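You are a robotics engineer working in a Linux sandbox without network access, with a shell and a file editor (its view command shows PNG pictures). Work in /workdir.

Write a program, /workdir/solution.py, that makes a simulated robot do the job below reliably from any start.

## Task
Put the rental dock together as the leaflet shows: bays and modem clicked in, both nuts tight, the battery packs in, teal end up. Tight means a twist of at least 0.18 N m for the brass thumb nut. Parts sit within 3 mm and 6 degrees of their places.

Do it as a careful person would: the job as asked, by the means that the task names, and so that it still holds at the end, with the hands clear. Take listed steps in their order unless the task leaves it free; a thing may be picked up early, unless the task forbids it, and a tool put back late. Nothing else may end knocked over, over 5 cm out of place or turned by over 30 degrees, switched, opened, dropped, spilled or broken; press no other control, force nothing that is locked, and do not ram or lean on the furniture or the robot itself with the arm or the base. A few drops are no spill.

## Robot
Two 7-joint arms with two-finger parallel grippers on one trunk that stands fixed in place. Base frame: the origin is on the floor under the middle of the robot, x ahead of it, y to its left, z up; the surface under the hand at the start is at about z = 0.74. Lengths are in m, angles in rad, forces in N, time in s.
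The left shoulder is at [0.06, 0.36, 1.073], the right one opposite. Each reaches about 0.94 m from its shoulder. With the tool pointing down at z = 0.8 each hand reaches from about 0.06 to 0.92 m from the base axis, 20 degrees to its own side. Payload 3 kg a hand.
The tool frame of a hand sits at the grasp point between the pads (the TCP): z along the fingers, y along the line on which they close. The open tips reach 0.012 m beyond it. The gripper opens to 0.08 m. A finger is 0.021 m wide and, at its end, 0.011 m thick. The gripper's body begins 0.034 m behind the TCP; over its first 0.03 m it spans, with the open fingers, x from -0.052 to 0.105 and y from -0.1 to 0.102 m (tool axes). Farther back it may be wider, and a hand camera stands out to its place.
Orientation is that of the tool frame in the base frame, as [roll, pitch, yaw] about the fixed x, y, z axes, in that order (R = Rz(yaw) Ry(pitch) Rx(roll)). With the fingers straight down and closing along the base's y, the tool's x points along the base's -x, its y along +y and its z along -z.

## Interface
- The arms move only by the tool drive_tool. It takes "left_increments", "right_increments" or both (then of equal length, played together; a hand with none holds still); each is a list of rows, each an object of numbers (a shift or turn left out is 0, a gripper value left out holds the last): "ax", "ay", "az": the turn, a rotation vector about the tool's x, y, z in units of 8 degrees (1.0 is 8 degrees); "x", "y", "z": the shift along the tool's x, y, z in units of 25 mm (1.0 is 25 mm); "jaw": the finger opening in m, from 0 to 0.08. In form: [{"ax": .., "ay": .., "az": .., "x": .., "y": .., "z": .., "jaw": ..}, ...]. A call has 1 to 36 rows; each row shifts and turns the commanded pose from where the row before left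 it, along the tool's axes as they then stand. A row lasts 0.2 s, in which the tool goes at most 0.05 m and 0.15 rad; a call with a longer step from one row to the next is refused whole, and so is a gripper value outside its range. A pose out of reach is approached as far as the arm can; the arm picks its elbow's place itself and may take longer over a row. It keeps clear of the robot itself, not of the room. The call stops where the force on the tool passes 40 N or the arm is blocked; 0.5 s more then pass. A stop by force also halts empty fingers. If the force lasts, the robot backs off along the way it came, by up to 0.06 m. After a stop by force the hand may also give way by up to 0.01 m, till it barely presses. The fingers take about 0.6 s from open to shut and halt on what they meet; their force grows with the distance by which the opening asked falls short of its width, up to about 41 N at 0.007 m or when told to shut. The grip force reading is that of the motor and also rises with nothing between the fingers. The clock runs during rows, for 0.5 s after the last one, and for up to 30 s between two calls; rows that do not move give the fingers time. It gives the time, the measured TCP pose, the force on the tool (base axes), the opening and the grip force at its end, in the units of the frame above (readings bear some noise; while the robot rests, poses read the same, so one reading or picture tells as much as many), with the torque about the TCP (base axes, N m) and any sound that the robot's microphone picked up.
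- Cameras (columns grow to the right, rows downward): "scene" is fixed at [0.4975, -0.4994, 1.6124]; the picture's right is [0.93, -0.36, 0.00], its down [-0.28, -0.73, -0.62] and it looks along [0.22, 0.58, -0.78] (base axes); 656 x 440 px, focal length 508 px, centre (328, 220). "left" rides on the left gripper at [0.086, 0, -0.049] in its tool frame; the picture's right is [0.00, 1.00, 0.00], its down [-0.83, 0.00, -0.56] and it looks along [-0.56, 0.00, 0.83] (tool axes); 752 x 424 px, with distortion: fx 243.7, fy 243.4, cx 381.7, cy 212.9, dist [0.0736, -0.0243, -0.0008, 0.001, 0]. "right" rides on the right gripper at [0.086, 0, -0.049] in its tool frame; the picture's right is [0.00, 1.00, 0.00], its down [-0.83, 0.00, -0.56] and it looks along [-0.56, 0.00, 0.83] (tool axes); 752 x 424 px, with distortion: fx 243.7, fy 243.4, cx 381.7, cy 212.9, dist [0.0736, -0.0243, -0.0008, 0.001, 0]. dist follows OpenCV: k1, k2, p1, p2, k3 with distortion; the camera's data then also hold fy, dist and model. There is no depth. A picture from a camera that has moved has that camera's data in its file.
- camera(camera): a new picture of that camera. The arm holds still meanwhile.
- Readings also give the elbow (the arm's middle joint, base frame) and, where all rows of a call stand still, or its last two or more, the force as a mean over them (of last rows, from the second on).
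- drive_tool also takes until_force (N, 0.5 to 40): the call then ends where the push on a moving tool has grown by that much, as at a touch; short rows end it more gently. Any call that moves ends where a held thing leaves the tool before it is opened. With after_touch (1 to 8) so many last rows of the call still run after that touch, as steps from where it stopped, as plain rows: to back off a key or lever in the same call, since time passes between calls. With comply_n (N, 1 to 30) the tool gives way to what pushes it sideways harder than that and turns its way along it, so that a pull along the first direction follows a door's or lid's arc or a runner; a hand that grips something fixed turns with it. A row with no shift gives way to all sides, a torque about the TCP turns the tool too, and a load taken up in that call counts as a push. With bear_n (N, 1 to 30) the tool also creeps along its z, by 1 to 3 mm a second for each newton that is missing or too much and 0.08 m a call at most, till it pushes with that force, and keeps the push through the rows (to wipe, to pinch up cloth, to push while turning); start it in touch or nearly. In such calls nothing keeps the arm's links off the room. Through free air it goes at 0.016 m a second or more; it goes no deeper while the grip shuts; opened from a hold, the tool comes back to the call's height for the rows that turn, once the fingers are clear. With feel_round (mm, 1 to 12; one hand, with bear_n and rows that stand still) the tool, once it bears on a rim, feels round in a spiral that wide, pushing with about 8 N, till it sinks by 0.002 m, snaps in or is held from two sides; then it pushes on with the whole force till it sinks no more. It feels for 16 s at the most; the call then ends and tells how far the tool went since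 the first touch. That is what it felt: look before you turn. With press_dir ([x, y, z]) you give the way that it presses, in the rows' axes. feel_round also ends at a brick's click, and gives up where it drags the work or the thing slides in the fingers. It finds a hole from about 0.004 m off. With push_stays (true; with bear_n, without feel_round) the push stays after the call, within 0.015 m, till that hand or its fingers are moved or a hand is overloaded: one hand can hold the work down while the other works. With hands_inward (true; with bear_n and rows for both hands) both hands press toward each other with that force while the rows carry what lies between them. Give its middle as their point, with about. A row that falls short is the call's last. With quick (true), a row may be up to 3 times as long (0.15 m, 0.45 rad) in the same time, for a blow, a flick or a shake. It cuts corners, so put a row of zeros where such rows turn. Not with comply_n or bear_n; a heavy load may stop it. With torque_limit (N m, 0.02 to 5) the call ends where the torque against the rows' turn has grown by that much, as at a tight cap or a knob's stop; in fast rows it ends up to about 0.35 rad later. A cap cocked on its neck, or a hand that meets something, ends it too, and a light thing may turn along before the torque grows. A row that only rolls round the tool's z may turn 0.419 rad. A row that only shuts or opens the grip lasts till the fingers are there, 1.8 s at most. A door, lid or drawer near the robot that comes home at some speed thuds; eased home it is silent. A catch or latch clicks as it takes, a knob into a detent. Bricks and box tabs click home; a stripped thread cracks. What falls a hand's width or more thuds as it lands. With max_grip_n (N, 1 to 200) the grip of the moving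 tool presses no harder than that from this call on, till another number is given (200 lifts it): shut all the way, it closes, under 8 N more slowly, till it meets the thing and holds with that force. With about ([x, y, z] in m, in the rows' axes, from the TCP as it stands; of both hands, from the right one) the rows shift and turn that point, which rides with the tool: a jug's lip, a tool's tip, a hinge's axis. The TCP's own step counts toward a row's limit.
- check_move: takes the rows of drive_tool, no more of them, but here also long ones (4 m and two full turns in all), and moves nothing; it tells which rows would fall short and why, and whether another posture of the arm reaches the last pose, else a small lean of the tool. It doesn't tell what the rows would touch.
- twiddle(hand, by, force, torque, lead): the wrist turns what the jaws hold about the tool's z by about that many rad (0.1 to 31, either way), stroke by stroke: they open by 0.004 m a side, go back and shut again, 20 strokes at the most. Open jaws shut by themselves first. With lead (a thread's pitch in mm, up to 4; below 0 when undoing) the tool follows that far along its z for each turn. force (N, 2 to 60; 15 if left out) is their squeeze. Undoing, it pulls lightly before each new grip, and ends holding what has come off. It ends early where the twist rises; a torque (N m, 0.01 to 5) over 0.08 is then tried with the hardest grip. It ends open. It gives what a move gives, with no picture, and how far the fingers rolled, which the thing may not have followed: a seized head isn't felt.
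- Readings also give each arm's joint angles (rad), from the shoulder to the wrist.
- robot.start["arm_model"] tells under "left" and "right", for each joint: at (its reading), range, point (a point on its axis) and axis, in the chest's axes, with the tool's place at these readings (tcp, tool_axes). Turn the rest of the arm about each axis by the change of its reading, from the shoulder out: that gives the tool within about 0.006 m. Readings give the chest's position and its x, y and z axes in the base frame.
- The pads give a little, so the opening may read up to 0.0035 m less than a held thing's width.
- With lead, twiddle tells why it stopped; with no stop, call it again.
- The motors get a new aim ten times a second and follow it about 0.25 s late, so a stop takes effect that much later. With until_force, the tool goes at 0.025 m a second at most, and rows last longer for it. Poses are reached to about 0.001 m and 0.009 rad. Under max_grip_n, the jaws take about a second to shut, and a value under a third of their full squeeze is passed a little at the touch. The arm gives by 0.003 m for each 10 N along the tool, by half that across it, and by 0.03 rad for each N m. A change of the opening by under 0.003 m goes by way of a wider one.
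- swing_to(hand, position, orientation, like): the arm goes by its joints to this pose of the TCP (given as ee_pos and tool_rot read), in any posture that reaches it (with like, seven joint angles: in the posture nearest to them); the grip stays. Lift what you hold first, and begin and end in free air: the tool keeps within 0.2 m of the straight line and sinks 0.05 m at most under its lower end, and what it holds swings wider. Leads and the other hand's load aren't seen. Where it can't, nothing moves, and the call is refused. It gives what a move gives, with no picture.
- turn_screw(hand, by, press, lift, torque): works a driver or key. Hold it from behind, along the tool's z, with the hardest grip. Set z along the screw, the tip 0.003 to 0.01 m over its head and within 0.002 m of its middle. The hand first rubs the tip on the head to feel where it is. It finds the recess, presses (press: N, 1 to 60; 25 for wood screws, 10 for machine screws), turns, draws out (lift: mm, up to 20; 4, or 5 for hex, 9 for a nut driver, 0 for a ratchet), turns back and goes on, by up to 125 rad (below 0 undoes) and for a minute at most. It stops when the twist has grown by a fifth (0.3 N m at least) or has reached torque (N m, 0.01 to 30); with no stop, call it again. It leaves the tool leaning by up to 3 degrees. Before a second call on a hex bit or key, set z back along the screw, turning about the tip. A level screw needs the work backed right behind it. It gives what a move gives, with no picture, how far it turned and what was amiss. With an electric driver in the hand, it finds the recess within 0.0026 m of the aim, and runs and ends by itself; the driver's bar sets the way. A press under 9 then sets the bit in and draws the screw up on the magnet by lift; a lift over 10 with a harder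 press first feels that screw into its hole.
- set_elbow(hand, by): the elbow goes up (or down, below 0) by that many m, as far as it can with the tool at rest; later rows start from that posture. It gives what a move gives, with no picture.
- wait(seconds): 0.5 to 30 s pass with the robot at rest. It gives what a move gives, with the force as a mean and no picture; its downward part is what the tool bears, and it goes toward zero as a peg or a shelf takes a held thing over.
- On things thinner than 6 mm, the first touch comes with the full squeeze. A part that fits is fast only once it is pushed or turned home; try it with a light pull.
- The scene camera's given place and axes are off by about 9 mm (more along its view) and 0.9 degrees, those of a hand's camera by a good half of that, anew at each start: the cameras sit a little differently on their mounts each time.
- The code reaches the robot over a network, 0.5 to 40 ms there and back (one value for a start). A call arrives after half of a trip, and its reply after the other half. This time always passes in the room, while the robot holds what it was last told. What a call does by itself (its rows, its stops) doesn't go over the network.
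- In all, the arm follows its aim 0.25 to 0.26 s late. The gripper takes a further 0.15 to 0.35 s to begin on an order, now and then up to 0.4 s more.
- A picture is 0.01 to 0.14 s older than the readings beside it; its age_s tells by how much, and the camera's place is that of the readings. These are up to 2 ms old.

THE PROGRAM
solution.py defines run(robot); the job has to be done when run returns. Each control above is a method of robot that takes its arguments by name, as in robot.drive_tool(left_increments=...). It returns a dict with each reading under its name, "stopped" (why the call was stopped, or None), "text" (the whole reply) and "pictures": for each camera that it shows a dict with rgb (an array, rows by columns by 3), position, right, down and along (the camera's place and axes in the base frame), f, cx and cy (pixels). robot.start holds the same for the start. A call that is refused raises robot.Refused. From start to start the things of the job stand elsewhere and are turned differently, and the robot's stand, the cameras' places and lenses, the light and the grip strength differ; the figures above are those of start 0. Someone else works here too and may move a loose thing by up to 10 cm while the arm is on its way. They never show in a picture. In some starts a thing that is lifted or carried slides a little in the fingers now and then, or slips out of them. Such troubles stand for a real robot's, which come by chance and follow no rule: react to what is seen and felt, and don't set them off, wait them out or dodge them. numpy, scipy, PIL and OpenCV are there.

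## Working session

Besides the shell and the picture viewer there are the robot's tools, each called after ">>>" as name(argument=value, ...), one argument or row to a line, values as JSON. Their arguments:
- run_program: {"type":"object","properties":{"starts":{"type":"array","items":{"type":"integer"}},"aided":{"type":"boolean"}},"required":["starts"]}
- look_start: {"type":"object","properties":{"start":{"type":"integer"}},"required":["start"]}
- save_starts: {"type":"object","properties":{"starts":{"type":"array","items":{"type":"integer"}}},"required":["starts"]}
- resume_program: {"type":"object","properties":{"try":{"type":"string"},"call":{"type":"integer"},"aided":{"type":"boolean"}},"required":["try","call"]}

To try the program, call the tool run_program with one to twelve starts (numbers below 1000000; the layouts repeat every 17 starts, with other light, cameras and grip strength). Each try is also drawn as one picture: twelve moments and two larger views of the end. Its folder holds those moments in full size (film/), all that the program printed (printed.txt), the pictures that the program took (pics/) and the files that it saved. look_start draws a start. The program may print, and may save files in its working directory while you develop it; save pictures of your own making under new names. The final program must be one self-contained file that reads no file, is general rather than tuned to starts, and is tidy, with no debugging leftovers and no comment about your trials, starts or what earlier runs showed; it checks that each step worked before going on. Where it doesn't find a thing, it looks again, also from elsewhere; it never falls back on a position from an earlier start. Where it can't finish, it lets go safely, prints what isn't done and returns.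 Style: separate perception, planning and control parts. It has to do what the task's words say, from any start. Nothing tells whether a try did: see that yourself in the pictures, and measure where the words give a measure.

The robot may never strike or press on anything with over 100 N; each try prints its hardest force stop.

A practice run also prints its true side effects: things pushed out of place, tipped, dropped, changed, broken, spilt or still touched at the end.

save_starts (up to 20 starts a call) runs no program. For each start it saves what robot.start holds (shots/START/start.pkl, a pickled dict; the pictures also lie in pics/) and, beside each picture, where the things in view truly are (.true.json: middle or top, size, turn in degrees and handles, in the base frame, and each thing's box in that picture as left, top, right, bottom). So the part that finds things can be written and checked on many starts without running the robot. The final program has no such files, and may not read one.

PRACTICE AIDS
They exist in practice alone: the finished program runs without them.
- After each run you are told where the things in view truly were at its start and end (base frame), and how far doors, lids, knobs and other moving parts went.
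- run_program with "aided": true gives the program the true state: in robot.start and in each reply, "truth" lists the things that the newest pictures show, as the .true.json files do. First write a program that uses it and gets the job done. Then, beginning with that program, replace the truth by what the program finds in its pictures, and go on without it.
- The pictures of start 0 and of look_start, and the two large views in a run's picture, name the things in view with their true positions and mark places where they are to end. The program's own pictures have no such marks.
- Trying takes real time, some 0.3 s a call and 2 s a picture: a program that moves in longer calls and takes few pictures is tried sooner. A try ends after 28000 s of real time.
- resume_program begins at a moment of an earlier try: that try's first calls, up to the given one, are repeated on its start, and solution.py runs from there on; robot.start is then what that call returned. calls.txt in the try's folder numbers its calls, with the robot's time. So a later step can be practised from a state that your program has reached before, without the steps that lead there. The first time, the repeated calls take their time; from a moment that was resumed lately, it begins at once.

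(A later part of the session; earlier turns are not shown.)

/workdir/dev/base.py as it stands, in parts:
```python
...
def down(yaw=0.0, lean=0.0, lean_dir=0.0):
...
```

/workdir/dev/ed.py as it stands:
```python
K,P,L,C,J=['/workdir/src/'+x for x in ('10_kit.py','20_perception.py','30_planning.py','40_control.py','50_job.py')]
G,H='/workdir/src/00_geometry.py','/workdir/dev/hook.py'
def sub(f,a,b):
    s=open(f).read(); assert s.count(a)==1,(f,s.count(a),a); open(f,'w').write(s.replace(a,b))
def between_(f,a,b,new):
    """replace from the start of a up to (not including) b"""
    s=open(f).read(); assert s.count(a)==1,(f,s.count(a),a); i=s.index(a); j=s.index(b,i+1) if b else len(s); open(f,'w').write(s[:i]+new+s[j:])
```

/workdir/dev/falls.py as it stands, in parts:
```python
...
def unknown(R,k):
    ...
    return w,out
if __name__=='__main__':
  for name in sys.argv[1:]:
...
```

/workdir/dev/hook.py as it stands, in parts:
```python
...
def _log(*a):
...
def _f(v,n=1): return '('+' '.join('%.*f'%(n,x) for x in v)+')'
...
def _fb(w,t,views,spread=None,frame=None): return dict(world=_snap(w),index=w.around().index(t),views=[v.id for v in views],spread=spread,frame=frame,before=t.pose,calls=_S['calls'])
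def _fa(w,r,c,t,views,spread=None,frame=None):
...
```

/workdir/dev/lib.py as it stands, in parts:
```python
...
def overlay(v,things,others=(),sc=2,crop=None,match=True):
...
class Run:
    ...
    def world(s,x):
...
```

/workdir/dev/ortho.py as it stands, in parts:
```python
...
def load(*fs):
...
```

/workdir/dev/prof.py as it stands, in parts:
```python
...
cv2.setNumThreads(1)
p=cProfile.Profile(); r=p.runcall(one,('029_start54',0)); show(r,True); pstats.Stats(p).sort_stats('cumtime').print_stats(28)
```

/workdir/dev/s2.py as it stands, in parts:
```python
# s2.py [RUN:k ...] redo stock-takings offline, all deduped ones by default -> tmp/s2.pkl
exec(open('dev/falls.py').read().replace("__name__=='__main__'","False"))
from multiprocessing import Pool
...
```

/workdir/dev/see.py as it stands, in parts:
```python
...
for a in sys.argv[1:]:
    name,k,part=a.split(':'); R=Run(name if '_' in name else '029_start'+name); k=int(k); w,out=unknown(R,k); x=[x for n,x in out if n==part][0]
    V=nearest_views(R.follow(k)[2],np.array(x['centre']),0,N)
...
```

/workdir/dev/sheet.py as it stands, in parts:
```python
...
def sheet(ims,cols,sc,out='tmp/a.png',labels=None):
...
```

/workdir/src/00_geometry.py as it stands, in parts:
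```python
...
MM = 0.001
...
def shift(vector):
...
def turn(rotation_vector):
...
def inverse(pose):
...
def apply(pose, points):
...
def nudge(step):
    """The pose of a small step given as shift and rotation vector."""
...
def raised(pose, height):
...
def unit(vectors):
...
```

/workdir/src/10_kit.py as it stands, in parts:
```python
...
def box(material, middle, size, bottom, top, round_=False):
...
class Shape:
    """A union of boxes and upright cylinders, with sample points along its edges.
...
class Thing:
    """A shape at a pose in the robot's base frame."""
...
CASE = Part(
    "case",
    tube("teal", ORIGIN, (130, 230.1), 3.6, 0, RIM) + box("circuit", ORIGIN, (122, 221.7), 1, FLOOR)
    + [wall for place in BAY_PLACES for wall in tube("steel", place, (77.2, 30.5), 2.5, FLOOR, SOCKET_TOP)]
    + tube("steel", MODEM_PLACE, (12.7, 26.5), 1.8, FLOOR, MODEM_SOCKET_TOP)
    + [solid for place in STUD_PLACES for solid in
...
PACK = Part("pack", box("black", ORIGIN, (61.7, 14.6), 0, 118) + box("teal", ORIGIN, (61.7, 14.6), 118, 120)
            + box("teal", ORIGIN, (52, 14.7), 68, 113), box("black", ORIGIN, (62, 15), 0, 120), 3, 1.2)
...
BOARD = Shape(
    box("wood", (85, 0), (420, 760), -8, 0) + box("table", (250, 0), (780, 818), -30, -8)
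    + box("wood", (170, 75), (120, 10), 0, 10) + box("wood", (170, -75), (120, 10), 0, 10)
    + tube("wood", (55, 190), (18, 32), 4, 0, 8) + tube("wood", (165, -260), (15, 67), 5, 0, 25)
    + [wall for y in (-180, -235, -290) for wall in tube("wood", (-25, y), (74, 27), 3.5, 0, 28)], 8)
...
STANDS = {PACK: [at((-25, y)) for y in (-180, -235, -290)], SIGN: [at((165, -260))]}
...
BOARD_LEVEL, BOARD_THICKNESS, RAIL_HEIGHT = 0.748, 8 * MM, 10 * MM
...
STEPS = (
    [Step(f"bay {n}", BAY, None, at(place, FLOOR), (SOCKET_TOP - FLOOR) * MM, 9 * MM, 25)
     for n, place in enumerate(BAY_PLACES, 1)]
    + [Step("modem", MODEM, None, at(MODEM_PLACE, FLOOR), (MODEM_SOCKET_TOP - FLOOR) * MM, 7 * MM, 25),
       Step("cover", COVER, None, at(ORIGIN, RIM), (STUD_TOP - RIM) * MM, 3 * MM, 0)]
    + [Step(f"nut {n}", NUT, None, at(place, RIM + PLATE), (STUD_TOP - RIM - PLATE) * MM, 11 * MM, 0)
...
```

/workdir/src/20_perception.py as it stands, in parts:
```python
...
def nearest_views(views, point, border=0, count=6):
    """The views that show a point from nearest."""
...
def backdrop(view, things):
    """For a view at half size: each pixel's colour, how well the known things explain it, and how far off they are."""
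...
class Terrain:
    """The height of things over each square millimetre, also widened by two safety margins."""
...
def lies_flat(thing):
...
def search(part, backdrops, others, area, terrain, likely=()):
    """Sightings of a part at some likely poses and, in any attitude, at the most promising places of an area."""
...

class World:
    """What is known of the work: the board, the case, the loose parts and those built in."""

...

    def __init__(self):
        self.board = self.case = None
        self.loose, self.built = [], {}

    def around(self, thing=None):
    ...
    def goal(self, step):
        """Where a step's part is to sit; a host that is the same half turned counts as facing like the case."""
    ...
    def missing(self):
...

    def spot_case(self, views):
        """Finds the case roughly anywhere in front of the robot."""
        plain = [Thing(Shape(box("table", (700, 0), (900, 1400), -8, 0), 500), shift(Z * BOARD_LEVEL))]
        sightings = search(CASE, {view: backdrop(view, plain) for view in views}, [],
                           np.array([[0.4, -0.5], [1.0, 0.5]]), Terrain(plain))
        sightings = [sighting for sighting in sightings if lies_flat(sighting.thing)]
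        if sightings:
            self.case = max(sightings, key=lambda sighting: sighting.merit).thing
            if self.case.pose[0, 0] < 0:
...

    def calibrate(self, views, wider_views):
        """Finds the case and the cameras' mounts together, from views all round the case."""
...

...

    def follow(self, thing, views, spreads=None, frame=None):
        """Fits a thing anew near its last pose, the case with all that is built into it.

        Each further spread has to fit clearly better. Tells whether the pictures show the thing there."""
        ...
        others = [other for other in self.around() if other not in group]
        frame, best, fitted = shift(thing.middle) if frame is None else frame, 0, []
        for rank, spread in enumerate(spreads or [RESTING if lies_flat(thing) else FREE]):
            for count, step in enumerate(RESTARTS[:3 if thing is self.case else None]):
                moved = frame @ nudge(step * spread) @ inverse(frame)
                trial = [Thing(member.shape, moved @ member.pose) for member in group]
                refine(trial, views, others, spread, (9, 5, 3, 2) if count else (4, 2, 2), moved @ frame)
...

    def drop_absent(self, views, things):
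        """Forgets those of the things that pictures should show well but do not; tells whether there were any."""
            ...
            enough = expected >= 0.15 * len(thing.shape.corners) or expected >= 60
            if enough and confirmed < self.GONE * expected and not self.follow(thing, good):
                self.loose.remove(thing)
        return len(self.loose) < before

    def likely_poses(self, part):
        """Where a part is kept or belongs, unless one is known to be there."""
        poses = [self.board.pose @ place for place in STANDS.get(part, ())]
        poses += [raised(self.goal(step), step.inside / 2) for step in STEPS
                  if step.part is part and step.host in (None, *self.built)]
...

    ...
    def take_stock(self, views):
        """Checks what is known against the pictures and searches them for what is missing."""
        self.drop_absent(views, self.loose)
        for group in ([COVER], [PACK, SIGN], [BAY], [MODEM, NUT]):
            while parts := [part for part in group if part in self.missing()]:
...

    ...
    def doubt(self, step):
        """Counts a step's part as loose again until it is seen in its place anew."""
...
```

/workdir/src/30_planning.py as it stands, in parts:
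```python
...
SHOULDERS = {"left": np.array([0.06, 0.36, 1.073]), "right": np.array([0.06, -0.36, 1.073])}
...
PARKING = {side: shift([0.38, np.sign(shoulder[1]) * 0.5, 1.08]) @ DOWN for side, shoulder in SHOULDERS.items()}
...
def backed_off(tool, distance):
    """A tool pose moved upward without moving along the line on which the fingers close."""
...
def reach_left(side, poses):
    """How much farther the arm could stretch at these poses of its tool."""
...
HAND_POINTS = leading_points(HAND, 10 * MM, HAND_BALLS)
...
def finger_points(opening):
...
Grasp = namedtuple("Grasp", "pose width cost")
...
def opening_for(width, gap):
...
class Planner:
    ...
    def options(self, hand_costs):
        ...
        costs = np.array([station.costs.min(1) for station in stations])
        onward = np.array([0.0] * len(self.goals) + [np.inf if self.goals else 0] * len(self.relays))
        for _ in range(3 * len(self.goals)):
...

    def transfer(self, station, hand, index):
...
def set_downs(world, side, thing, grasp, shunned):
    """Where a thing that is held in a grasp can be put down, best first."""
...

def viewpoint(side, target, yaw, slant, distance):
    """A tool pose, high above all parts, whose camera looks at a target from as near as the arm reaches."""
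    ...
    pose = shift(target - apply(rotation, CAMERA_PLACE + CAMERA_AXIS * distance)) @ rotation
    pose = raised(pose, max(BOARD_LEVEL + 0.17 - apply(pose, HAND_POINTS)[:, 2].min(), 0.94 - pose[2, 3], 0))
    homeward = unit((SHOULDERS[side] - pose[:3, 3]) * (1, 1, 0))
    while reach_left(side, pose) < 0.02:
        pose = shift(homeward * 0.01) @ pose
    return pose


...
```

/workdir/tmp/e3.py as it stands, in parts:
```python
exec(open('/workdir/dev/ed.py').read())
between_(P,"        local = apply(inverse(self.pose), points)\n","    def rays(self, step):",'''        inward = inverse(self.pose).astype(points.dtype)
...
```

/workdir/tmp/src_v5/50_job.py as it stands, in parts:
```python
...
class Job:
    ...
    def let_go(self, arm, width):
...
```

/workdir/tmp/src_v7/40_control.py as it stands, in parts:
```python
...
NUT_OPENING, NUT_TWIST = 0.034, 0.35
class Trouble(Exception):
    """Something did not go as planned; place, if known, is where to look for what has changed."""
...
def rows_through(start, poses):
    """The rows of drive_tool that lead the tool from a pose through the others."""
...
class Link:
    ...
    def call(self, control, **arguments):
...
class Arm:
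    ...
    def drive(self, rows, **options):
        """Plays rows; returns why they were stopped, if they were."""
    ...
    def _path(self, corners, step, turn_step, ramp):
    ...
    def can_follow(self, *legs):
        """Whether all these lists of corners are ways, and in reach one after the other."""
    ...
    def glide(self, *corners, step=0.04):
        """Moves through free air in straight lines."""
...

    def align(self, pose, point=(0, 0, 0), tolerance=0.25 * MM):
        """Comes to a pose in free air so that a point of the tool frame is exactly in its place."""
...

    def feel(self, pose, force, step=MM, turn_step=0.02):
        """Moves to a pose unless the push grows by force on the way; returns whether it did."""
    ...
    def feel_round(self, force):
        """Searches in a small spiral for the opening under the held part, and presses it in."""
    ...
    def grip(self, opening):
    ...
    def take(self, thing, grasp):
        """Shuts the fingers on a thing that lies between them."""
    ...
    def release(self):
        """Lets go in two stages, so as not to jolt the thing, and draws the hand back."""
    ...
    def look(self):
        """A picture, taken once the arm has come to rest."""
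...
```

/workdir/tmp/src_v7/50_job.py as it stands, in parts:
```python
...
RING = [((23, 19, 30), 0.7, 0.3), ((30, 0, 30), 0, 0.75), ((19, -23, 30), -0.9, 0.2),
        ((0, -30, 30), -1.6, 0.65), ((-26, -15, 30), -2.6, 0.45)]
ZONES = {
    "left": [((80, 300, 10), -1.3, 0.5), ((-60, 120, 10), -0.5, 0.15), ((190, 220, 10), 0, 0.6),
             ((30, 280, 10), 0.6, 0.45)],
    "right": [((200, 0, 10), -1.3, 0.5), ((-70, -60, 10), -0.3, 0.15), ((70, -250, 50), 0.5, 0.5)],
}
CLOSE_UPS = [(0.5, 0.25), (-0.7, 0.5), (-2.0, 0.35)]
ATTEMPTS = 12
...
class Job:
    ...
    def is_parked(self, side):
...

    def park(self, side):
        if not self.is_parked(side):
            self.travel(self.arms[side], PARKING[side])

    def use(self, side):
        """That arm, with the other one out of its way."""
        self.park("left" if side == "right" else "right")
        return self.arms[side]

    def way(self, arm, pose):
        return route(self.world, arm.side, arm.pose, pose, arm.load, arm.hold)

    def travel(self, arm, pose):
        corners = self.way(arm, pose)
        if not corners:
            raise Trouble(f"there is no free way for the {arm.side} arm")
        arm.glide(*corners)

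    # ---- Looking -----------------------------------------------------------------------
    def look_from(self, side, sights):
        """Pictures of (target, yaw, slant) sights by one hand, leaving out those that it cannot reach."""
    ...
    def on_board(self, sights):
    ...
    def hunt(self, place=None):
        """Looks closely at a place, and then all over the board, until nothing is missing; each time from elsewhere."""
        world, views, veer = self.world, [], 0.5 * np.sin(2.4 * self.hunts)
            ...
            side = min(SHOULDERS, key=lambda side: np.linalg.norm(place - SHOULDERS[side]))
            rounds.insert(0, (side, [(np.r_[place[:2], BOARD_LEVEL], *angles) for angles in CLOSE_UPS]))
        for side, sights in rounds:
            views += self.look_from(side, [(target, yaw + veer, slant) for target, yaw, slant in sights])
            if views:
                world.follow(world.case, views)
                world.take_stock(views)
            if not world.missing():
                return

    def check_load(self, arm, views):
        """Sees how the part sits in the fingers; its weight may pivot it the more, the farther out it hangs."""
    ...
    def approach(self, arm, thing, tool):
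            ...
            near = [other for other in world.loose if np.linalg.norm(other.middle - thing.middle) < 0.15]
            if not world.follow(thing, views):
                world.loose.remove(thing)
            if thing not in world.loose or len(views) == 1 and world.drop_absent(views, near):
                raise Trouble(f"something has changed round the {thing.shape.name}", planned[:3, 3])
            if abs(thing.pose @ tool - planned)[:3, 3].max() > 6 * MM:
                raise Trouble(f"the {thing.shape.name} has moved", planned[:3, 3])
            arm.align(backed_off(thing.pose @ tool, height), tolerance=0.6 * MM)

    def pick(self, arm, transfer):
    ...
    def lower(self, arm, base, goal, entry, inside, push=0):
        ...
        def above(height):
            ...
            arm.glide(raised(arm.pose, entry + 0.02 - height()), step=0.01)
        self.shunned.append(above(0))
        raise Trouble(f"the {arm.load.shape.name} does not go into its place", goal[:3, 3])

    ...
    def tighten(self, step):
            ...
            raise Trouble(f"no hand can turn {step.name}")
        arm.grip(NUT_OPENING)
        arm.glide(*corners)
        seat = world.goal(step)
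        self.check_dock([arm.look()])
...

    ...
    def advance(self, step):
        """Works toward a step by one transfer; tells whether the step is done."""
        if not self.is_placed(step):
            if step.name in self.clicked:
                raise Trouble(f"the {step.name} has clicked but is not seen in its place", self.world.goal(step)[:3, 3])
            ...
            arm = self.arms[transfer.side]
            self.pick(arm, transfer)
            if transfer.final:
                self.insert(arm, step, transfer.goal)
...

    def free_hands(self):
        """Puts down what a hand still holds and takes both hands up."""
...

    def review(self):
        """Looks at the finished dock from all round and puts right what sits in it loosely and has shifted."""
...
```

```bash
cd /workdir && cat tmp/s2.txt; cat > tmp/e4.py <<'E'
exec(open('/workdir/dev/ed.py').read())
# ---- perception
sub(P,"        self.loose, self.built = [], {}\n","        self.loose, self.built, self.last_seen = [], {}, {}\n")
between_(P,"    def spot_case(self, views):","    def calibrate(",'''    def spot_case(self, views):
        """Finds the case roughly anywhere in front of the robot."""
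        pose = rough_case_pose(views)
        if pose is not None:
            self.case, self.board = Thing(CASE, pose), Thing(BOARD, pose)
        return pose is not None

''')
sub(P,"class World:",'''def rough_case_pose(views):
    """The pose of the case, with its front toward the robot, or None."""
    plain = [Thing(Shape(box("table", (700, 0), (900, 1400), -8, 0), 500), shift(Z * BOARD_LEVEL))]
    sightings = search(CASE, {view: backdrop(view, plain) for view in views}, [],
                       np.array([[0.4, -0.5], [1.0, 0.5]]), Terrain(plain))
    return next((thing.pose for _, _, thing, _ in sorted(sightings, key=lambda sighting: -sighting.merit)
                 if lies_flat(thing) and thing.pose[0, 0] > 0), None)


class World:''')
sub(P,'''    def follow(self, thing, views, spreads=None, frame=None):
        """Fits a thing anew near its last pose, the case with all that is built into it.
''','''    def follow(self, thing, views, spreads=None, frame=None, near=None):
        """Fits a thing anew near its last pose or another one, the case with all that is built into it.
''')
sub(P,'''        frame, best, fitted = shift(thing.middle) if frame is None else frame, 0, []
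''','''        jump, best, fitted = np.eye(4) if near is None else near @ inverse(thing.pose), 0, []
        frame = shift(thing.middle) if frame is None else frame
''')
sub(P,"                moved = frame @ nudge(step * spread) @ inverse(frame)\n","                moved = jump @ frame @ nudge(step * spread) @ inverse(frame)\n")
sub(P,'''    def drop_absent(self, views, things):''','''    def forget(self, thing):
        self.loose.remove(thing)
        self.last_seen[thing.shape] = thing.pose

    def drop_absent(self, views, things):''')
sub(P,'''not self.follow(thing, good):
                self.loose.remove(thing)''','''not self.follow(thing, good):
                self.forget(thing)''')
sub(P,'''        """Where a part is kept or belongs, unless one is known to be there."""
        poses = [self.board.pose @ place for place in STANDS.get(part, ())]
''','''        """Where a part is kept, belongs or was last seen, unless one is known to be there."""
        poses = [self.board.pose @ place for place in STANDS.get(part, ())]
        poses += [self.last_seen[part]] if part in self.last_seen else []
''')
sub(P,'''        self.drop_absent(views, self.loose)
        for group''','''        if not self.follow(self.case, nearest_views(views, self.case.middle, -100)):
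            self.follow(self.case, views, near=rough_case_pose(views))
        self.drop_absent(views, self.loose)
        for group''')
# ---- planning
sub(L,"onward = np.array([0.0] * len(self.goals) + [np.inf if self.goals else 0] * len(self.relays))","onward = np.array([0.0] * len(self.goals) + [np.inf if self.goals else 0.0] * len(self.relays))")
sub(L,'''    pose = raised(pose, max(BOARD_LEVEL + 0.17 - apply(pose, HAND_POINTS)[:, 2].min(), 0.94 - pose[2, 3], 0))
    homeward = unit((SHOULDERS[side] - pose[:3, 3]) * (1, 1, 0))
    while reach_left(side, pose) < 0.02:
        pose = shift(homeward * 0.01) @ pose
    return pose
''','''    return lifted_clear(side, pose, 0.94)
''')
sub(L,'''def viewpoint(side''','''def lifted_clear(side, pose, least_height):
    """A tool pose raised above all parts, and drawn toward the shoulder as far as the arm's reach asks."""
    pose = raised(pose, max(BOARD_LEVEL + 0.17 - apply(pose, HAND_POINTS)[:, 2].min(), least_height - pose[2, 3], 0))
    homeward = unit((SHOULDERS[side] - pose[:3, 3]) * (1, 1, 0))
    for _ in range(40):
        if reach_left(side, pose) < 0.02:
            pose = shift(homeward * 0.01) @ pose
    return pose


def viewpoint(side''')
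# ---- control
sub(C,'''    def align(self, pose''','''    def rise(self, height):
        """Draws the hand back and goes up to a height, as far as the arm can."""
        clear = backed_off(self.pose, 0.03)
        self.drive(rows_through(self.pose, self._path([clear, lifted_clear(self.side, clear, height)], 0.015, 0.1, 3)))

    def swing(self, pose):
        """Goes by the joints to a pose high up, in a posture like that of the start."""
        self.link.call("swing_to", hand=self.side, position=pose[:3, 3].tolist(),
                       orientation=Rotation.from_matrix(pose[:3, :3]).as_euler("xyz").tolist(),
                       like=list(self.link.robot.start[f"{self.side}_joint angles"]))

    def align(self, pose''')
# ---- job
between_(J,"    def park(self, side):","    def use(self",'''    def park(self, side):
        arm = self.arms[side]
        if not self.is_parked(side):
            corners = self.way(arm, PARKING[side])
            if arm.can_follow(corners):
                arm.glide(*corners)
            else:
                arm.rise(PARKING[side][2, 3])
                arm.swing(PARKING[side])

''')
sub(J,'''        corners = self.way(arm, pose)
        if not corners:
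            raise Trouble(f"there is no free way for the {arm.side} arm")
        arm.glide(*corners)
''','''        """Goes up, across and down to a pose; once things have gone astray, it feels its way down."""
        corners = self.way(arm, pose)
        if not corners:
            raise Trouble(f"there is no free way for the {arm.side} arm")
        arm.glide(*corners[:-1 if self.hunts else None])
        if self.hunts and arm.feel(pose, 6, 5 * MM, 0.1):
            raise Trouble(f"the {arm.side} hand touched something on its way down", pose[:3, 3])
''')
sub(J,'''            rounds.insert(0, (side, [(np.r_[place[:2], BOARD_LEVEL], *angles) for angles in CLOSE_UPS]))
''','''            rounds.insert(0, (side, [(np.r_[place[:2], BOARD_LEVEL], *angles) for angles in CLOSE_UPS]))
            for thing in [thing for thing in world.loose if np.linalg.norm((thing.middle - place)[:2]) < 0.035]:
                world.forget(thing)
''')
sub(J,'''            if views:
                world.follow(world.case, views)
                world.take_stock(views)
''','''            if views:
                world.take_stock(views)
''')
sub(J,'''"""Looks closely at a place, and then all over the board, until nothing is missing; each time from elsewhere."""''','''"""Finds anew what lies at a place, then looks all over the board until nothing is missing.

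        Each hunt looks from elsewhere."""''')
sub(J,'''            if not world.follow(thing, views):
                world.loose.remove(thing)
            if thing not in world.loose or len(views) == 1 and world.drop_absent(views, near):
                raise Trouble(f"something has changed round the {thing.shape.name}", planned[:3, 3])
            if abs(thing.pose @ tool - planned)[:3, 3].max() > 6 * MM:
                raise Trouble(f"the {thing.shape.name} has moved", planned[:3, 3])
''','''            if not world.follow(thing, views) or len(views) == 1 and world.drop_absent(views, near):
                raise Trouble(f"something has changed round the {thing.shape.name}", thing.middle)
            if abs(thing.pose @ tool - planned)[:3, 3].max() > 6 * MM:
                raise Trouble(f"the {thing.shape.name} has moved", thing.middle)
''')
sub(J,'''        self.shunned.append(above(0))
        raise Trouble(f"the {arm.load.shape.name} does not go''','''        raise Trouble(f"the {arm.load.shape.name} does not go''')
sub(J,'''            self.pick(arm, transfer)
            if transfer.final:''','''            self.pick(arm, transfer)
            if transfer.final:''')
sub(J,'''        arm.grip(NUT_OPENING)
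        arm.glide(*corners)
        seat = world.goal(step)''','''        arm.grip(NUT_OPENING)
        self.travel(arm, corners[-1])
        seat = world.goal(step)''')
sub(J,'''        if not self.is_placed(step):
            if step.name in self.clicked:''','''        for other in STEPS:
            if other.part is step.part and other.name not in self.done:
                self.is_placed(other)
        if not self.is_placed(step):
            if step.name in self.clicked:''')
between_(J,"    def free_hands(self):","    def review(self):",'''    def put_away(self, arm):
        """Puts down what a hand holds; where no good place is to be had, it lowers it till it touches."""
        grasp = Grasp(inverse(arm.hold), arm.width, 0)
        goals = (goal for goal in set_downs(self.world, arm.side, arm.load, grasp, self.shunned)
                 if arm.can_follow(self.way(arm, goal @ grasp.pose)))
        try:
            if (goal := next(goals, None)) is not None:
                self.set_down(arm, goal)
        finally:
            if arm.holds_something:
                arm.feel(raised(arm.pose, -0.2), 3, 3 * MM)
                arm.release()

    def recover(self, place=None):
        """Frees both hands and takes them up; returns where to look for what has changed."""
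        for arm in self.arms.values():
            thing = arm.load
            if arm.holds_something:
                self.shunned.append(arm.pose)
                self.put_away(arm)
                self.world.forget(thing)
            elif thing:
                arm.load = None
                self.world.forget(thing)
            if arm.pose[2, 3] < 0.93:
                arm.grip(opening_for(arm.opening, 2.2 * MM))
                arm.rise(0.94)

    def carry_out(self, step):
        """Works at a step until it is done, looking round anew after each trouble."""
        trouble, self.shunned = None, []
        for _ in range(ATTEMPTS):
            try:
                if trouble or self.world.missing():
                    self.free_hands()
                    self.hunt(trouble and trouble.place)
                    trouble = None
                if self.advance(step):
                    return
            except Trouble as caught:
                print(f"{step.name}: {caught}")
                trouble = caught
                self.world.doubt(step)
        raise Trouble(f"the {step.name} could not be fitted")

''')
E
echo
```

```text
114
54 20 3v 3s BAD ['bay e1 t17 s0.89'] left []
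```

```bash
cd /workdir && python - <<'E'
s=open('tmp/e4.py').read()
i=s.index("sub(J,'''            rounds.insert(0"); j=s.index("sub(J,'''            if not world.follow(thing, views):\n                world.loose.remove")
s=s[:i]+'''between_(J,"    def hunt(self, place=None):","    def check_load(",\'\'\'    def hunt(self):
        """Finds anew what lies where there was trouble, then looks all over the board until nothing is missing.

        Each hunt looks from elsewhere."""
        world, views, rounds, veer = self.world, [], [], 0.5 * np.sin(2.4 * self.hunts)
        self.hunts += 1
        while self.suspects:
            place = np.r_[self.suspects[0][:2], BOARD_LEVEL]
            self.suspects = [other for other in self.suspects if np.linalg.norm((other - place)[:2]) > 0.03]
            for thing in [thing for thing in world.loose if np.linalg.norm((thing.middle - place)[:2]) < 0.035]:
                world.forget(thing)
            side = min(SHOULDERS, key=lambda side: np.linalg.norm(place - SHOULDERS[side]))
            rounds.append((side, [(place, *angles) for angles in CLOSE_UPS]))
        for side, sights in rounds + [(side, self.on_board(ZONES[side] + RING[::2])) for side in SHOULDERS]:
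            views += self.look_from(side, [(target, yaw + veer, slant) for target, yaw, slant in sights])
            if views:
                world.take_stock(views)
            if not world.missing():
                return

\'\'\')
'''+s[j:]
i=s.index("sub(J,'''        self.shunned.append(above(0))"); j=s.index("sub(J,'''        arm.grip(NUT_OPENING)\n        arm.glide(*corners)")
s=s[:i]+s[j:]
i=s.index('between_(J,"    def free_hands(self):"')
s=s[:i]+'''between_(J,"    def free_hands(self):","    def review(self):",\'\'\'    def let_go(self, arm):
        """Lowers what a hand still holds till it touches, lets go of it and takes the hand up."""
        if arm.holds_something:
            arm.feel(raised(arm.pose, -0.2), 3, 3 * MM)
            arm.release()
        arm.load = None
        if arm.pose[2, 3] < 0.93:
            arm.grip(opening_for(arm.opening, 2.2 * MM))
            arm.rise(0.94)

    def free_hands(self):
        """Puts down what a hand still holds; what was last in a hand has to be found anew."""
        for arm in self.arms.values():
            thing = arm.load
            if arm.holds_something:
                grasp = Grasp(inverse(arm.hold), arm.width, 0)
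                for goal in set_downs(self.world, arm.side, thing, grasp, self.shunned):
                    if arm.can_follow(self.way(arm, goal @ grasp.pose)):
                        self.set_down(arm, goal)
                        break
            self.let_go(arm)
            if thing:
                self.suspects.append(thing.middle)

    def carry_out(self, step):
        """Works at a step until it is done, looking round anew after each trouble."""
        troubled, self.shunned = False, []
        for _ in range(ATTEMPTS):
            try:
                if troubled or self.world.missing():
                    self.free_hands()
                    self.hunt()
                    troubled = False
                if self.advance(step):
                    return
            except Trouble as trouble:
                print(f"{step.name}: {trouble}")
                troubled = True
                self.suspects += trouble.places
                self.world.doubt(step)
        raise Trouble(f"the {step.name} could not be fitted")

\'\'\')
sub(J,\'\'\'        self.free_hands()
        for side in SHOULDERS:
            self.park(side)
\'\'\',\'\'\'        for arm in self.arms.values():
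            self.let_go(arm)
        for side in SHOULDERS:
            self.park(side)
\'\'\')
sub(J,"(job.work, job.leave)","(job.work, job.free_hands, job.leave)")
sub(J,"        self.hunts = 0\\n","        self.suspects = []  # places where something may have changed\\n        self.hunts = 0\\n")
sub(J,"things[0].middle if things else None)","*(thing.middle for thing in things[:1]))")
between_(C,"class Trouble(Exception):","def rows_through",\'\'\'class Trouble(Exception):
    """Something did not go as planned; places tell where to look for what has changed."""

    def __init__(self, message, *places):
        super().__init__(message)
        self.places = list(places)


class Slip(Trouble):
    """A part has left the fingers, through no fault of the plan."""


\'\'\')
sub(C,\'raise Trouble(f"the {self.load.shape.name} slipped\',\'raise Slip(f"the {self.load.shape.name} slipped\')
sub(G,"from functools import","from contextlib import contextmanager\\nfrom functools import")
between_(J,"        try:\\n            skims =","    def lower(",\'\'\'        with self.shunning(pose):
            skims = apply(pose, finger_points(transfer.opening))[:, 2].min() < thing.bottom + 1.5 * MM
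            touched = arm.feel(backed_off(pose, 4 * MM * skims), 4, 2.5 * MM)
            if touched or skims and arm.feel(backed_off(pose, -2 * MM), 2.5, 0.5 * MM):
                if np.linalg.norm((arm.pose - pose)[:3, 3]) > 2.5 * MM:
                    raise Trouble(f"the hand touched something on its way to the {thing.shape.name}", thing.middle)
                arm.glide(backed_off(arm.pose, 0.5 * MM))
            arm.take(thing, grasp)
            if arm.feel(raised(pose, 0.04), 7, 5 * MM) or not self.check_load(arm, [arm.look()]):
                arm.feel(pose, 10, 2 * MM)
                arm.release()
                raise Trouble(f"the {thing.shape.name} does not come up with the hand as it should", thing.middle)

\'\'\')
between_(J,"        self.travel(arm, above(entry + 0.025))","    def set_down(",\'\'\'        with self.shunning(above(0)):
            self.travel(arm, above(entry + 0.025))
            for _ in range(3):
                check()
                arm.align(above(entry + 9 * MM), arm.hold[:3, 3], 0.6 * MM)
                check()
                arm.align(above(entry + 4 * MM), arm.hold[:3, 3])
                arm.feel(above(-3 * MM), 4)
                for _ in range(2):
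                    if height() > inside:
                        arm.feel_round(max(push, 8))
                if push and height() < inside:
                    arm.feel(raised(arm.pose, -0.015), push)
                if self.link.clicks > clicks if push else height() < inside:
                    return
                arm.glide(raised(arm.pose, entry + 0.02 - height()), step=0.01)
            raise Trouble(f"the {arm.load.shape.name} does not go into its place", goal[:3, 3])

\'\'\')
sub(J,"    def first_feasible(",\'\'\'    @contextmanager
    def shunning(self, pose):
        """Makes later plans avoid a tool pose if there is trouble on the way to it."""
        try:
            yield
        except Trouble as trouble:
            self.shunned += [] if isinstance(trouble, Slip) else [pose]
            raise

    def first_feasible(\'\'\')
sub(H,"lambda j,place=None:_log('hunt',place)","lambda j:_log('hunt',*[_f(p,3) for p in j.suspects])")
sub(H,"def _fb(w,t,views,spread=None,frame=None):","def _fb(w,t,views,spread=None,frame=None,near=None):")
sub(H,"def _fa(w,r,c,t,views,spread=None,frame=None):","def _fa(w,r,c,t,views,spread=None,frame=None,near=None):")
'''
open('tmp/e4.py','w').write(s)
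E
cp -r src tmp/src_v8 && python tmp/e4.py && python mk.py final; cat tmp/s2.txt; ps aux | grep s2.py | head -3
```

```text
114
54 20 3v 3s BAD ['bay e1 t17 s0.89'] left []
57 154 10v 6s BAD ['pack e4 t3 s0.68'] left []
```

```bash
cd /workdir && while pgrep -f dev/s2.py >/dev/null && [ $((SECONDS)) -lt 560 ]; do sleep 5; done; cat tmp/s2.txt
```

```text
114
54 20 3v 3s BAD ['bay e1 t17 s0.89'] left []
57 154 10v 6s BAD ['pack e4 t3 s0.68'] left []
57 167 7v 6s BAD ['pack e4 t3 s0.82'] left []
57 180 3v 8s BAD ['pack e5 t3 s0.81'] left [('pack', 95, 3)]
```

```bash
cd /workdir && for i in $(seq 110); do [ -n "$(grep 'mean time' tmp/s2.txt)" ] && break; sleep 5; done; cat tmp/s2.txt
```

```text
114
54 20 3v 3s BAD ['bay e1 t17 s0.89'] left []
57 154 10v 6s BAD ['pack e4 t3 s0.68'] left []
57 167 7v 6s BAD ['pack e4 t3 s0.82'] left []
57 180 3v 8s BAD ['pack e5 t3 s0.81'] left [('pack', 95, 3)]
57 206 3v 7s BAD ['pack e4 t3 s0.62'] left []
57 295 3v 8s  [] left [('pack', 0, 3)]
57 297 10v 10s  [] left [('pack', 0, 6)]
58 75 3v 3s  [] left [('nut', 46, 3)]
58 148 7v 4s BAD ['pack e4 t4 s0.75'] left []
59 206 10v 3s  [] left [('pack', 3, 6)]
59 208 16v 6s  [] left [('pack', 3, 6)]
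59 217 3v 2s  [] left [('pack', 3, 3)]
59 250 3v 3s  [] left [('pack', 4, 3)]
59 352 3v 6s  [] left [('pack', 48, 3)]
59 354 10v 11s  [] left [('pack', 48, 6)]
59 356 16v 12s  [] left [('pack', 48, 6)]
60 151 7v 5s  [] left [('pack', 0, 4)]
60 169 7v 6s  [] left [('pack', 0, 4)]
60 246 3v 8s  [] left [('pack', 6, 3)]
60 248 10v 18s  [] left [('pack', 6, 6)]
60 250 16v 17s  [] left [('pack', 6, 6)]
61 172 7v 3s  [] left [('pack', 0, 6)]
61 267 3v 2s  [] left [('pack', 0, 3), ('pack', 0, 3)]
61 273 7v 3s  [] left [('pack', 0, 6), ('pack', 0, 4)]
61 275 13v 13s  [] left [('pack', 0, 6)]
mean time 8.45487866485328
```

```bash
cd /workdir && cat > dev/s3.py <<'E'
import pickle,numpy as np,sys
res=pickle.load(open('/workdir/tmp/s2.pkl','rb'))
f=lambda r:'[m%.2f s%.2f n%d v%d c%.2f%s e%.0f t%.0f%s]'%(r['merit'],r['share'],r['raw'][1],r['raw'][2],r['raw'][3],'F' if r['raw'][4] else '',*r['err'],'' if r['bears'] else ' X')
if len(sys.argv)>1:
    for r in res:
        if '%s:%d'%(r['name'][9:],r['k']) in sys.argv[1:] or sys.argv[1]=='all':
            for n,rows in r['log']: print(r['name'][9:],r['k'],n,*map(f,sorted(rows,key=lambda r:-r['merit'])[:3]))
else:
    D={}
    for r in res:
        for n,rows in r['log']:
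            g=[x['merit'] for x in rows if x['err'][0]<6 and x['err'][1]<10]; b=[x['merit'] for x in rows if x['err'][0]>25 and x['share']>0.42]
            d=D.setdefault(n,([],[])); d[0].extend(sorted(g)[-1:]); d[1].extend(sorted(b)[-1:])
    for n,(g,b) in D.items(): print(n,len(g),'good',np.round(sorted(g)[:10],2),np.median(g).round(2),'far',np.round(sorted(b)[-8:],2))
E
python dev/s3.py; python dev/s3.py 54:20 57:154 57:180 57:206 57:295 57:297 58:75 58:148 59:206 59:217 59:352 59:354 60:151 60:169 60:246 61:172 61:267 61:275
```

```text
cover 14 good [0.53 0.56 0.95 1.01 1.15 1.42 1.47 1.48 1.5  1.56] 1.47 far [0.08 0.19 0.34 0.4  0.43 0.51 0.53 0.54]
bay 45 good [0.56 0.58 0.66 0.67 0.71 0.72 0.73 0.77 0.79 0.83] 1.11 far [0.04 0.15 0.17 0.21 0.28 0.28 0.38]
modem 13 good [0.87 0.89 1.13 1.29 1.31 1.39 1.45 1.52 1.57 1.6 ] 1.45 far [0.1  0.45 0.45 0.46 0.52]
nut 30 good [0.69 0.73 0.96 0.96 1.03 1.05 1.15 1.19 1.19 1.2 ] 1.3 far [0.35]
sign 4 good [0.69 0.79 0.85 1.18] 0.82 far [0.04]
pack 73 good [-0.17  0.22  0.25  0.25  0.26  0.26  0.29  0.29  0.3   0.3 ] 0.46 far [0.22 0.27 0.31 0.39 0.4  0.45 0.48 0.75]
54 20 bay [m0.80 s0.89 n304 v3 c0.59 e1 t17] [m0.79 s0.94 n258 v3 c0.59 e2 t0] [m0.76 s0.89 n258 v3 c0.58 e2 t21]
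57 154 pack [m0.50 s0.68 n699 v6 c0.22 e4 t3] [m0.49 s0.66 n698 v6 c0.23 e4 t3] [m0.48 s0.66 n697 v6 c0.22 e4 t3]
57 180 pack [m0.85 s0.81 n398 v3 c0.44 e5 t3] [m0.82 s0.84 n395 v3 c0.40 e4 t4] [m0.82 s0.82 n400 v3 c0.40 e4 t5]
57 180 pack [m0.11 s0.22 n215 v3 c0.21 e63 t79 X] [m0.10 s0.25 n584 v3 c0.32 e8 t5] [m0.08 s0.22 n206 v3 c0.17 e76 t77 X]
57 206 pack [m0.62 s0.72 n381 v3 c0.31 e3 t2] [m0.61 s0.71 n388 v3 c0.31 e3 t2] [m0.52 s0.55 n403 v3 c0.32F e2 t0]
57 206 pack [m0.64 s0.62 n555 v3 c0.33 e4 t3] [m0.62 s0.62 n529 v3 c0.33 e4 t2] [m0.29 s0.37 n485 v3 c0.25F e6 t8]
57 295 pack [m0.70 s0.62 n638 v3 c0.35 e3 t3] [m0.51 s0.52 n641 v3 c0.33 e6 t5] [m0.42 s0.41 n739 v3 c0.29F e4 t9]
57 295 pack [m0.13 s0.75 n124 v3 c0.02 e6 t6 X] [m0.11 s0.59 n100 v3 c0.06 e101 t26 X] [m0.08 s0.80 n61 v3 c0.02 e102 t154 X]
57 297 pack [m0.69 s0.60 n1242 v6 c0.34 e2 t3] [m0.67 s0.59 n1272 v6 c0.34 e3 t4] [m0.32 s0.36 n1314 v6 c0.28F e3 t9]
57 297 pack [m0.26 s0.85 n450 v6 c-0.02 e3 t2 X] [m0.01 s0.00 n0 v3 c0.01 e501 t4] [m-0.00 s0.00 n0 v3 c-0.00 e501 t176 X]
58 75 nut [m0.51 s0.42 n343 v3 c0.48 e5 t121 X] [m0.50 s0.42 n296 v3 c0.48 e9 t34 X] [m0.50 s0.43 n324 v3 c0.47 e7 t21 X]
58 148 pack [m0.34 s0.75 n215 v4 c0.19 e4 t4] [m0.34 s0.75 n214 v4 c0.19 e4 t4] [m0.33 s0.72 n215 v4 c0.20 e4 t4]
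59 206 pack [m0.52 s0.83 n670 v6 c0.11 e2 t2 X] [m0.13 s0.39 n655 v6 c0.08F e6 t3 X] [m0.05 s0.00 n0 v1 c0.05 e322 t45]
59 217 pack [m0.58 s0.85 n407 v3 c0.13 e2 t2 X] [m0.58 s0.85 n407 v3 c0.13 e2 t2 X] [m0.16 s0.41 n392 v3 c0.09F e6 t3 X]
59 352 pack [m1.16 s0.81 n651 v3 c0.50 e2 t0 X] [m0.57 s0.73 n521 v3 c0.14 e3 t3 X] [m0.56 s0.73 n521 v3 c0.14 e3 t3 X]
59 352 pack [m1.16 s0.80 n651 v3 c0.50 e2 t0 X] [m1.14 s0.80 n650 v3 c0.48 e2 t0 X] [m0.40 s0.66 n173 v3 c0.28 e33 t33 X]
59 354 pack [m0.89 s0.81 n979 v6 c0.32 e2 t0 X] [m0.87 s0.80 n977 v6 c0.31 e2 t0 X] [m0.39 s0.68 n789 v6 c0.09 e2 t2 X]
59 354 pack [m0.89 s0.81 n979 v6 c0.32 e2 t0 X] [m0.22 s0.57 n276 v6 c0.15 e34 t34 X] [m0.20 s0.50 n251 v6 c0.15F e40 t42 X]
60 151 pack [m0.26 s0.89 n323 v6 c0.04 e3 t3 X] [m0.25 s0.83 n350 v6 c0.04 e0 t0 X] [m0.01 s0.00 n0 v2 c0.01 e345 t116 X]
60 151 modem [m0.02 s0.10 n2 v2 c0.01 e1171 t37] [m0.02 s0.05 n1 v2 c0.01 e1173 t32] [m0.02 s0.00 n0 v2 c0.02 e1170 t29 X]
60 169 pack [m0.25 s0.88 n324 v6 c0.03 e2 t2 X] [m0.23 s0.85 n320 v6 c0.03 e3 t3 X] [m0.04 s0.39 n351 v6 c0.02F e6 t0 X]
60 169 modem [m0.00 s0.00 n0 v3 c0.00 e1185 t24 X] [m0.00 s0.00 n0 v3 c0.00 e1181 t24] [m0.00 s0.00 n0 v3 c0.00 e1186 t2]
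60 246 pack [m0.46 s0.76 n365 v3 c0.14 e4 t5 X] [m0.45 s0.73 n362 v3 c0.15 e4 t3 X] [m0.40 s0.78 n317 v3 c0.06F e1 t0]
60 246 pack [m0.49 s0.78 n362 v3 c0.15 e4 t4 X] [m0.44 s0.73 n361 v3 c0.15 e4 t3 X] [m0.38 s0.66 n363 v3 c0.15 e7 t5 X]
60 246 modem [m0.07 s0.00 n0 v1 c0.07 e811 t39 X] [m0.07 s0.00 n0 v1 c0.07 e806 t15] [m0.07 s0.00 n0 v1 c0.07 e808 t12]
61 172 pack [m0.25 s0.76 n558 v6 c-0.03 e2 t2 X] [m0.05 s0.96 n27 v3 c0.01 e330 t116 X] [m0.03 s0.69 n29 v2 c0.00 e372 t28 X]
61 267 pack [m0.29 s0.78 n357 v3 c-0.04 e1 t1 X] [m0.29 s0.83 n266 v3 c0.00 e1 t1 X] [m0.27 s0.83 n256 v3 c0.00 e2 t1 X]
61 275 pack [m0.30 s0.80 n600 v6 c-0.04 e2 t2 X] [m0.30 s0.76 n708 v6 c-0.06 e0 t1 X] [m0.00 s0.00 n0 v6 c0.00 e85 t95 X]
61 275 pack [m0.29 s0.76 n708 v6 c-0.07 e0 t1 X] [m0.01 s0.69 n29 v6 c-0.00F e75 t90 X] [m0.01 s0.05 n2 v6 c0.01 e66 t87 X]
```

```bash
cd /workdir && sed -i 's/x=\[x for n,x in out if n==part\]\[0\]/x=[x for n,x in out if n==part][int(os.environ.get("I",-1))]/' dev/see.py && SC=1.2 WH=260,220 N=3 python dev/see.py 57:154:pack 57:180:pack 57:295:pack 58:148:pack 59:206:pack 59:352:pack 60:151:pack 60:246:pack 61:172:pack 61:267:pack
```

```text
(no output)
```

View /workdir/tmp/a.png

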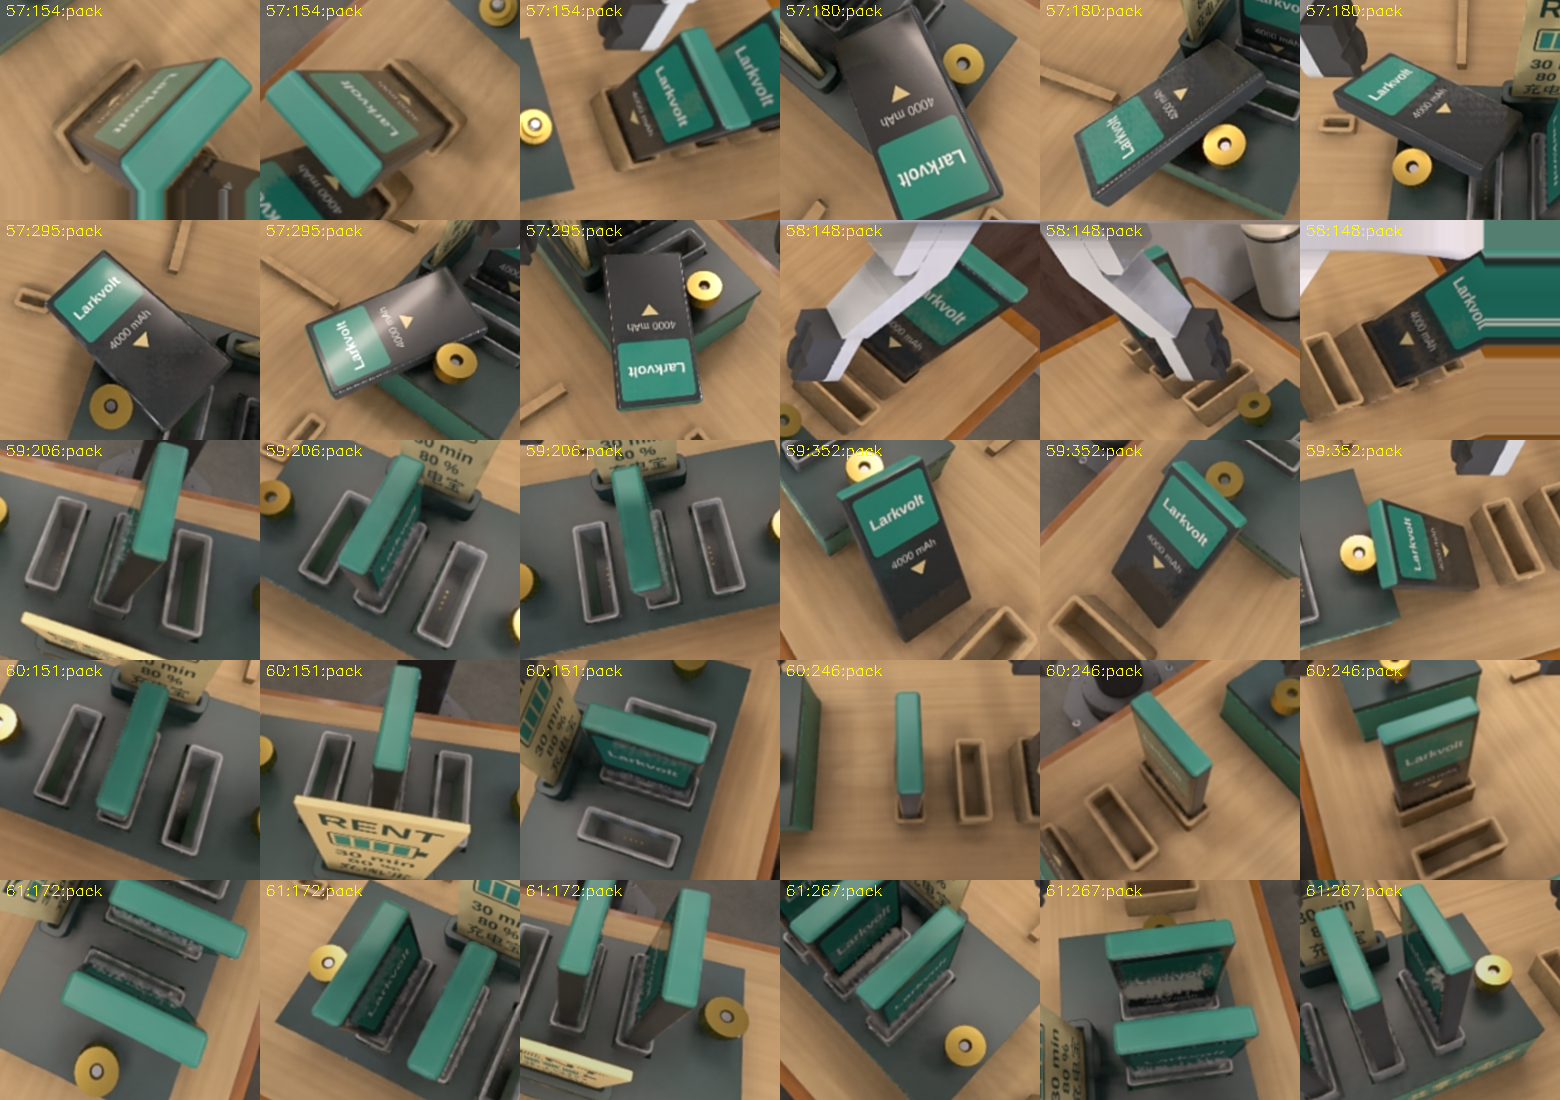

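```bash
cd /workdir && cat > dev/k1.py <<'E'
exec(open('dev/falls.py').read().replace("__name__=='__main__'","False"))
ims=[];lab=[]
for a in sys.argv[1:]:
    name,k=a.split(':'); R=Run('029_start'+name); k=int(k); w,out=unknown(R,k); x=[x for n,x in out if n=='pack' and x['tilt']<2][-1]
    t=Thing(PACK,shift(x['centre'])@turn(Z*np.radians(x['yaw']+90))@shift(-PACK.middle)); print(x)
    for v in nearest_views(R.follow(k)[2],np.array(x['centre']),0,3):
        ims.append(overlay(v,[t],w.around(),2,(520,400))); lab.append(a)
sheet(ims,3,1,labels=lab)
E
python dev/k1.py 57:154 57:206 60:151
```

```text
{'name': 'slim battery pack', 'centre': [0.625, -0.22, 0.808], 'size': [0.015, 0.062, 0.12], 'yaw': -90.0, 'tilt': 0, 'foot_top_z': [0.748, 0.868]}
{'name': 'slim battery pack', 'centre': [0.63, -0.162, 0.808], 'size': [0.015, 0.062, 0.12], 'yaw': -90.0, 'tilt': 0, 'foot_top_z': [0.748, 0.868]}
{'name': 'slim battery pack', 'centre': [0.637, -0.039, 0.828], 'size': [0.015, 0.062, 0.12], 'yaw': -90.0, 'tilt': 0, 'foot_top_z': [0.768, 0.888]}
```

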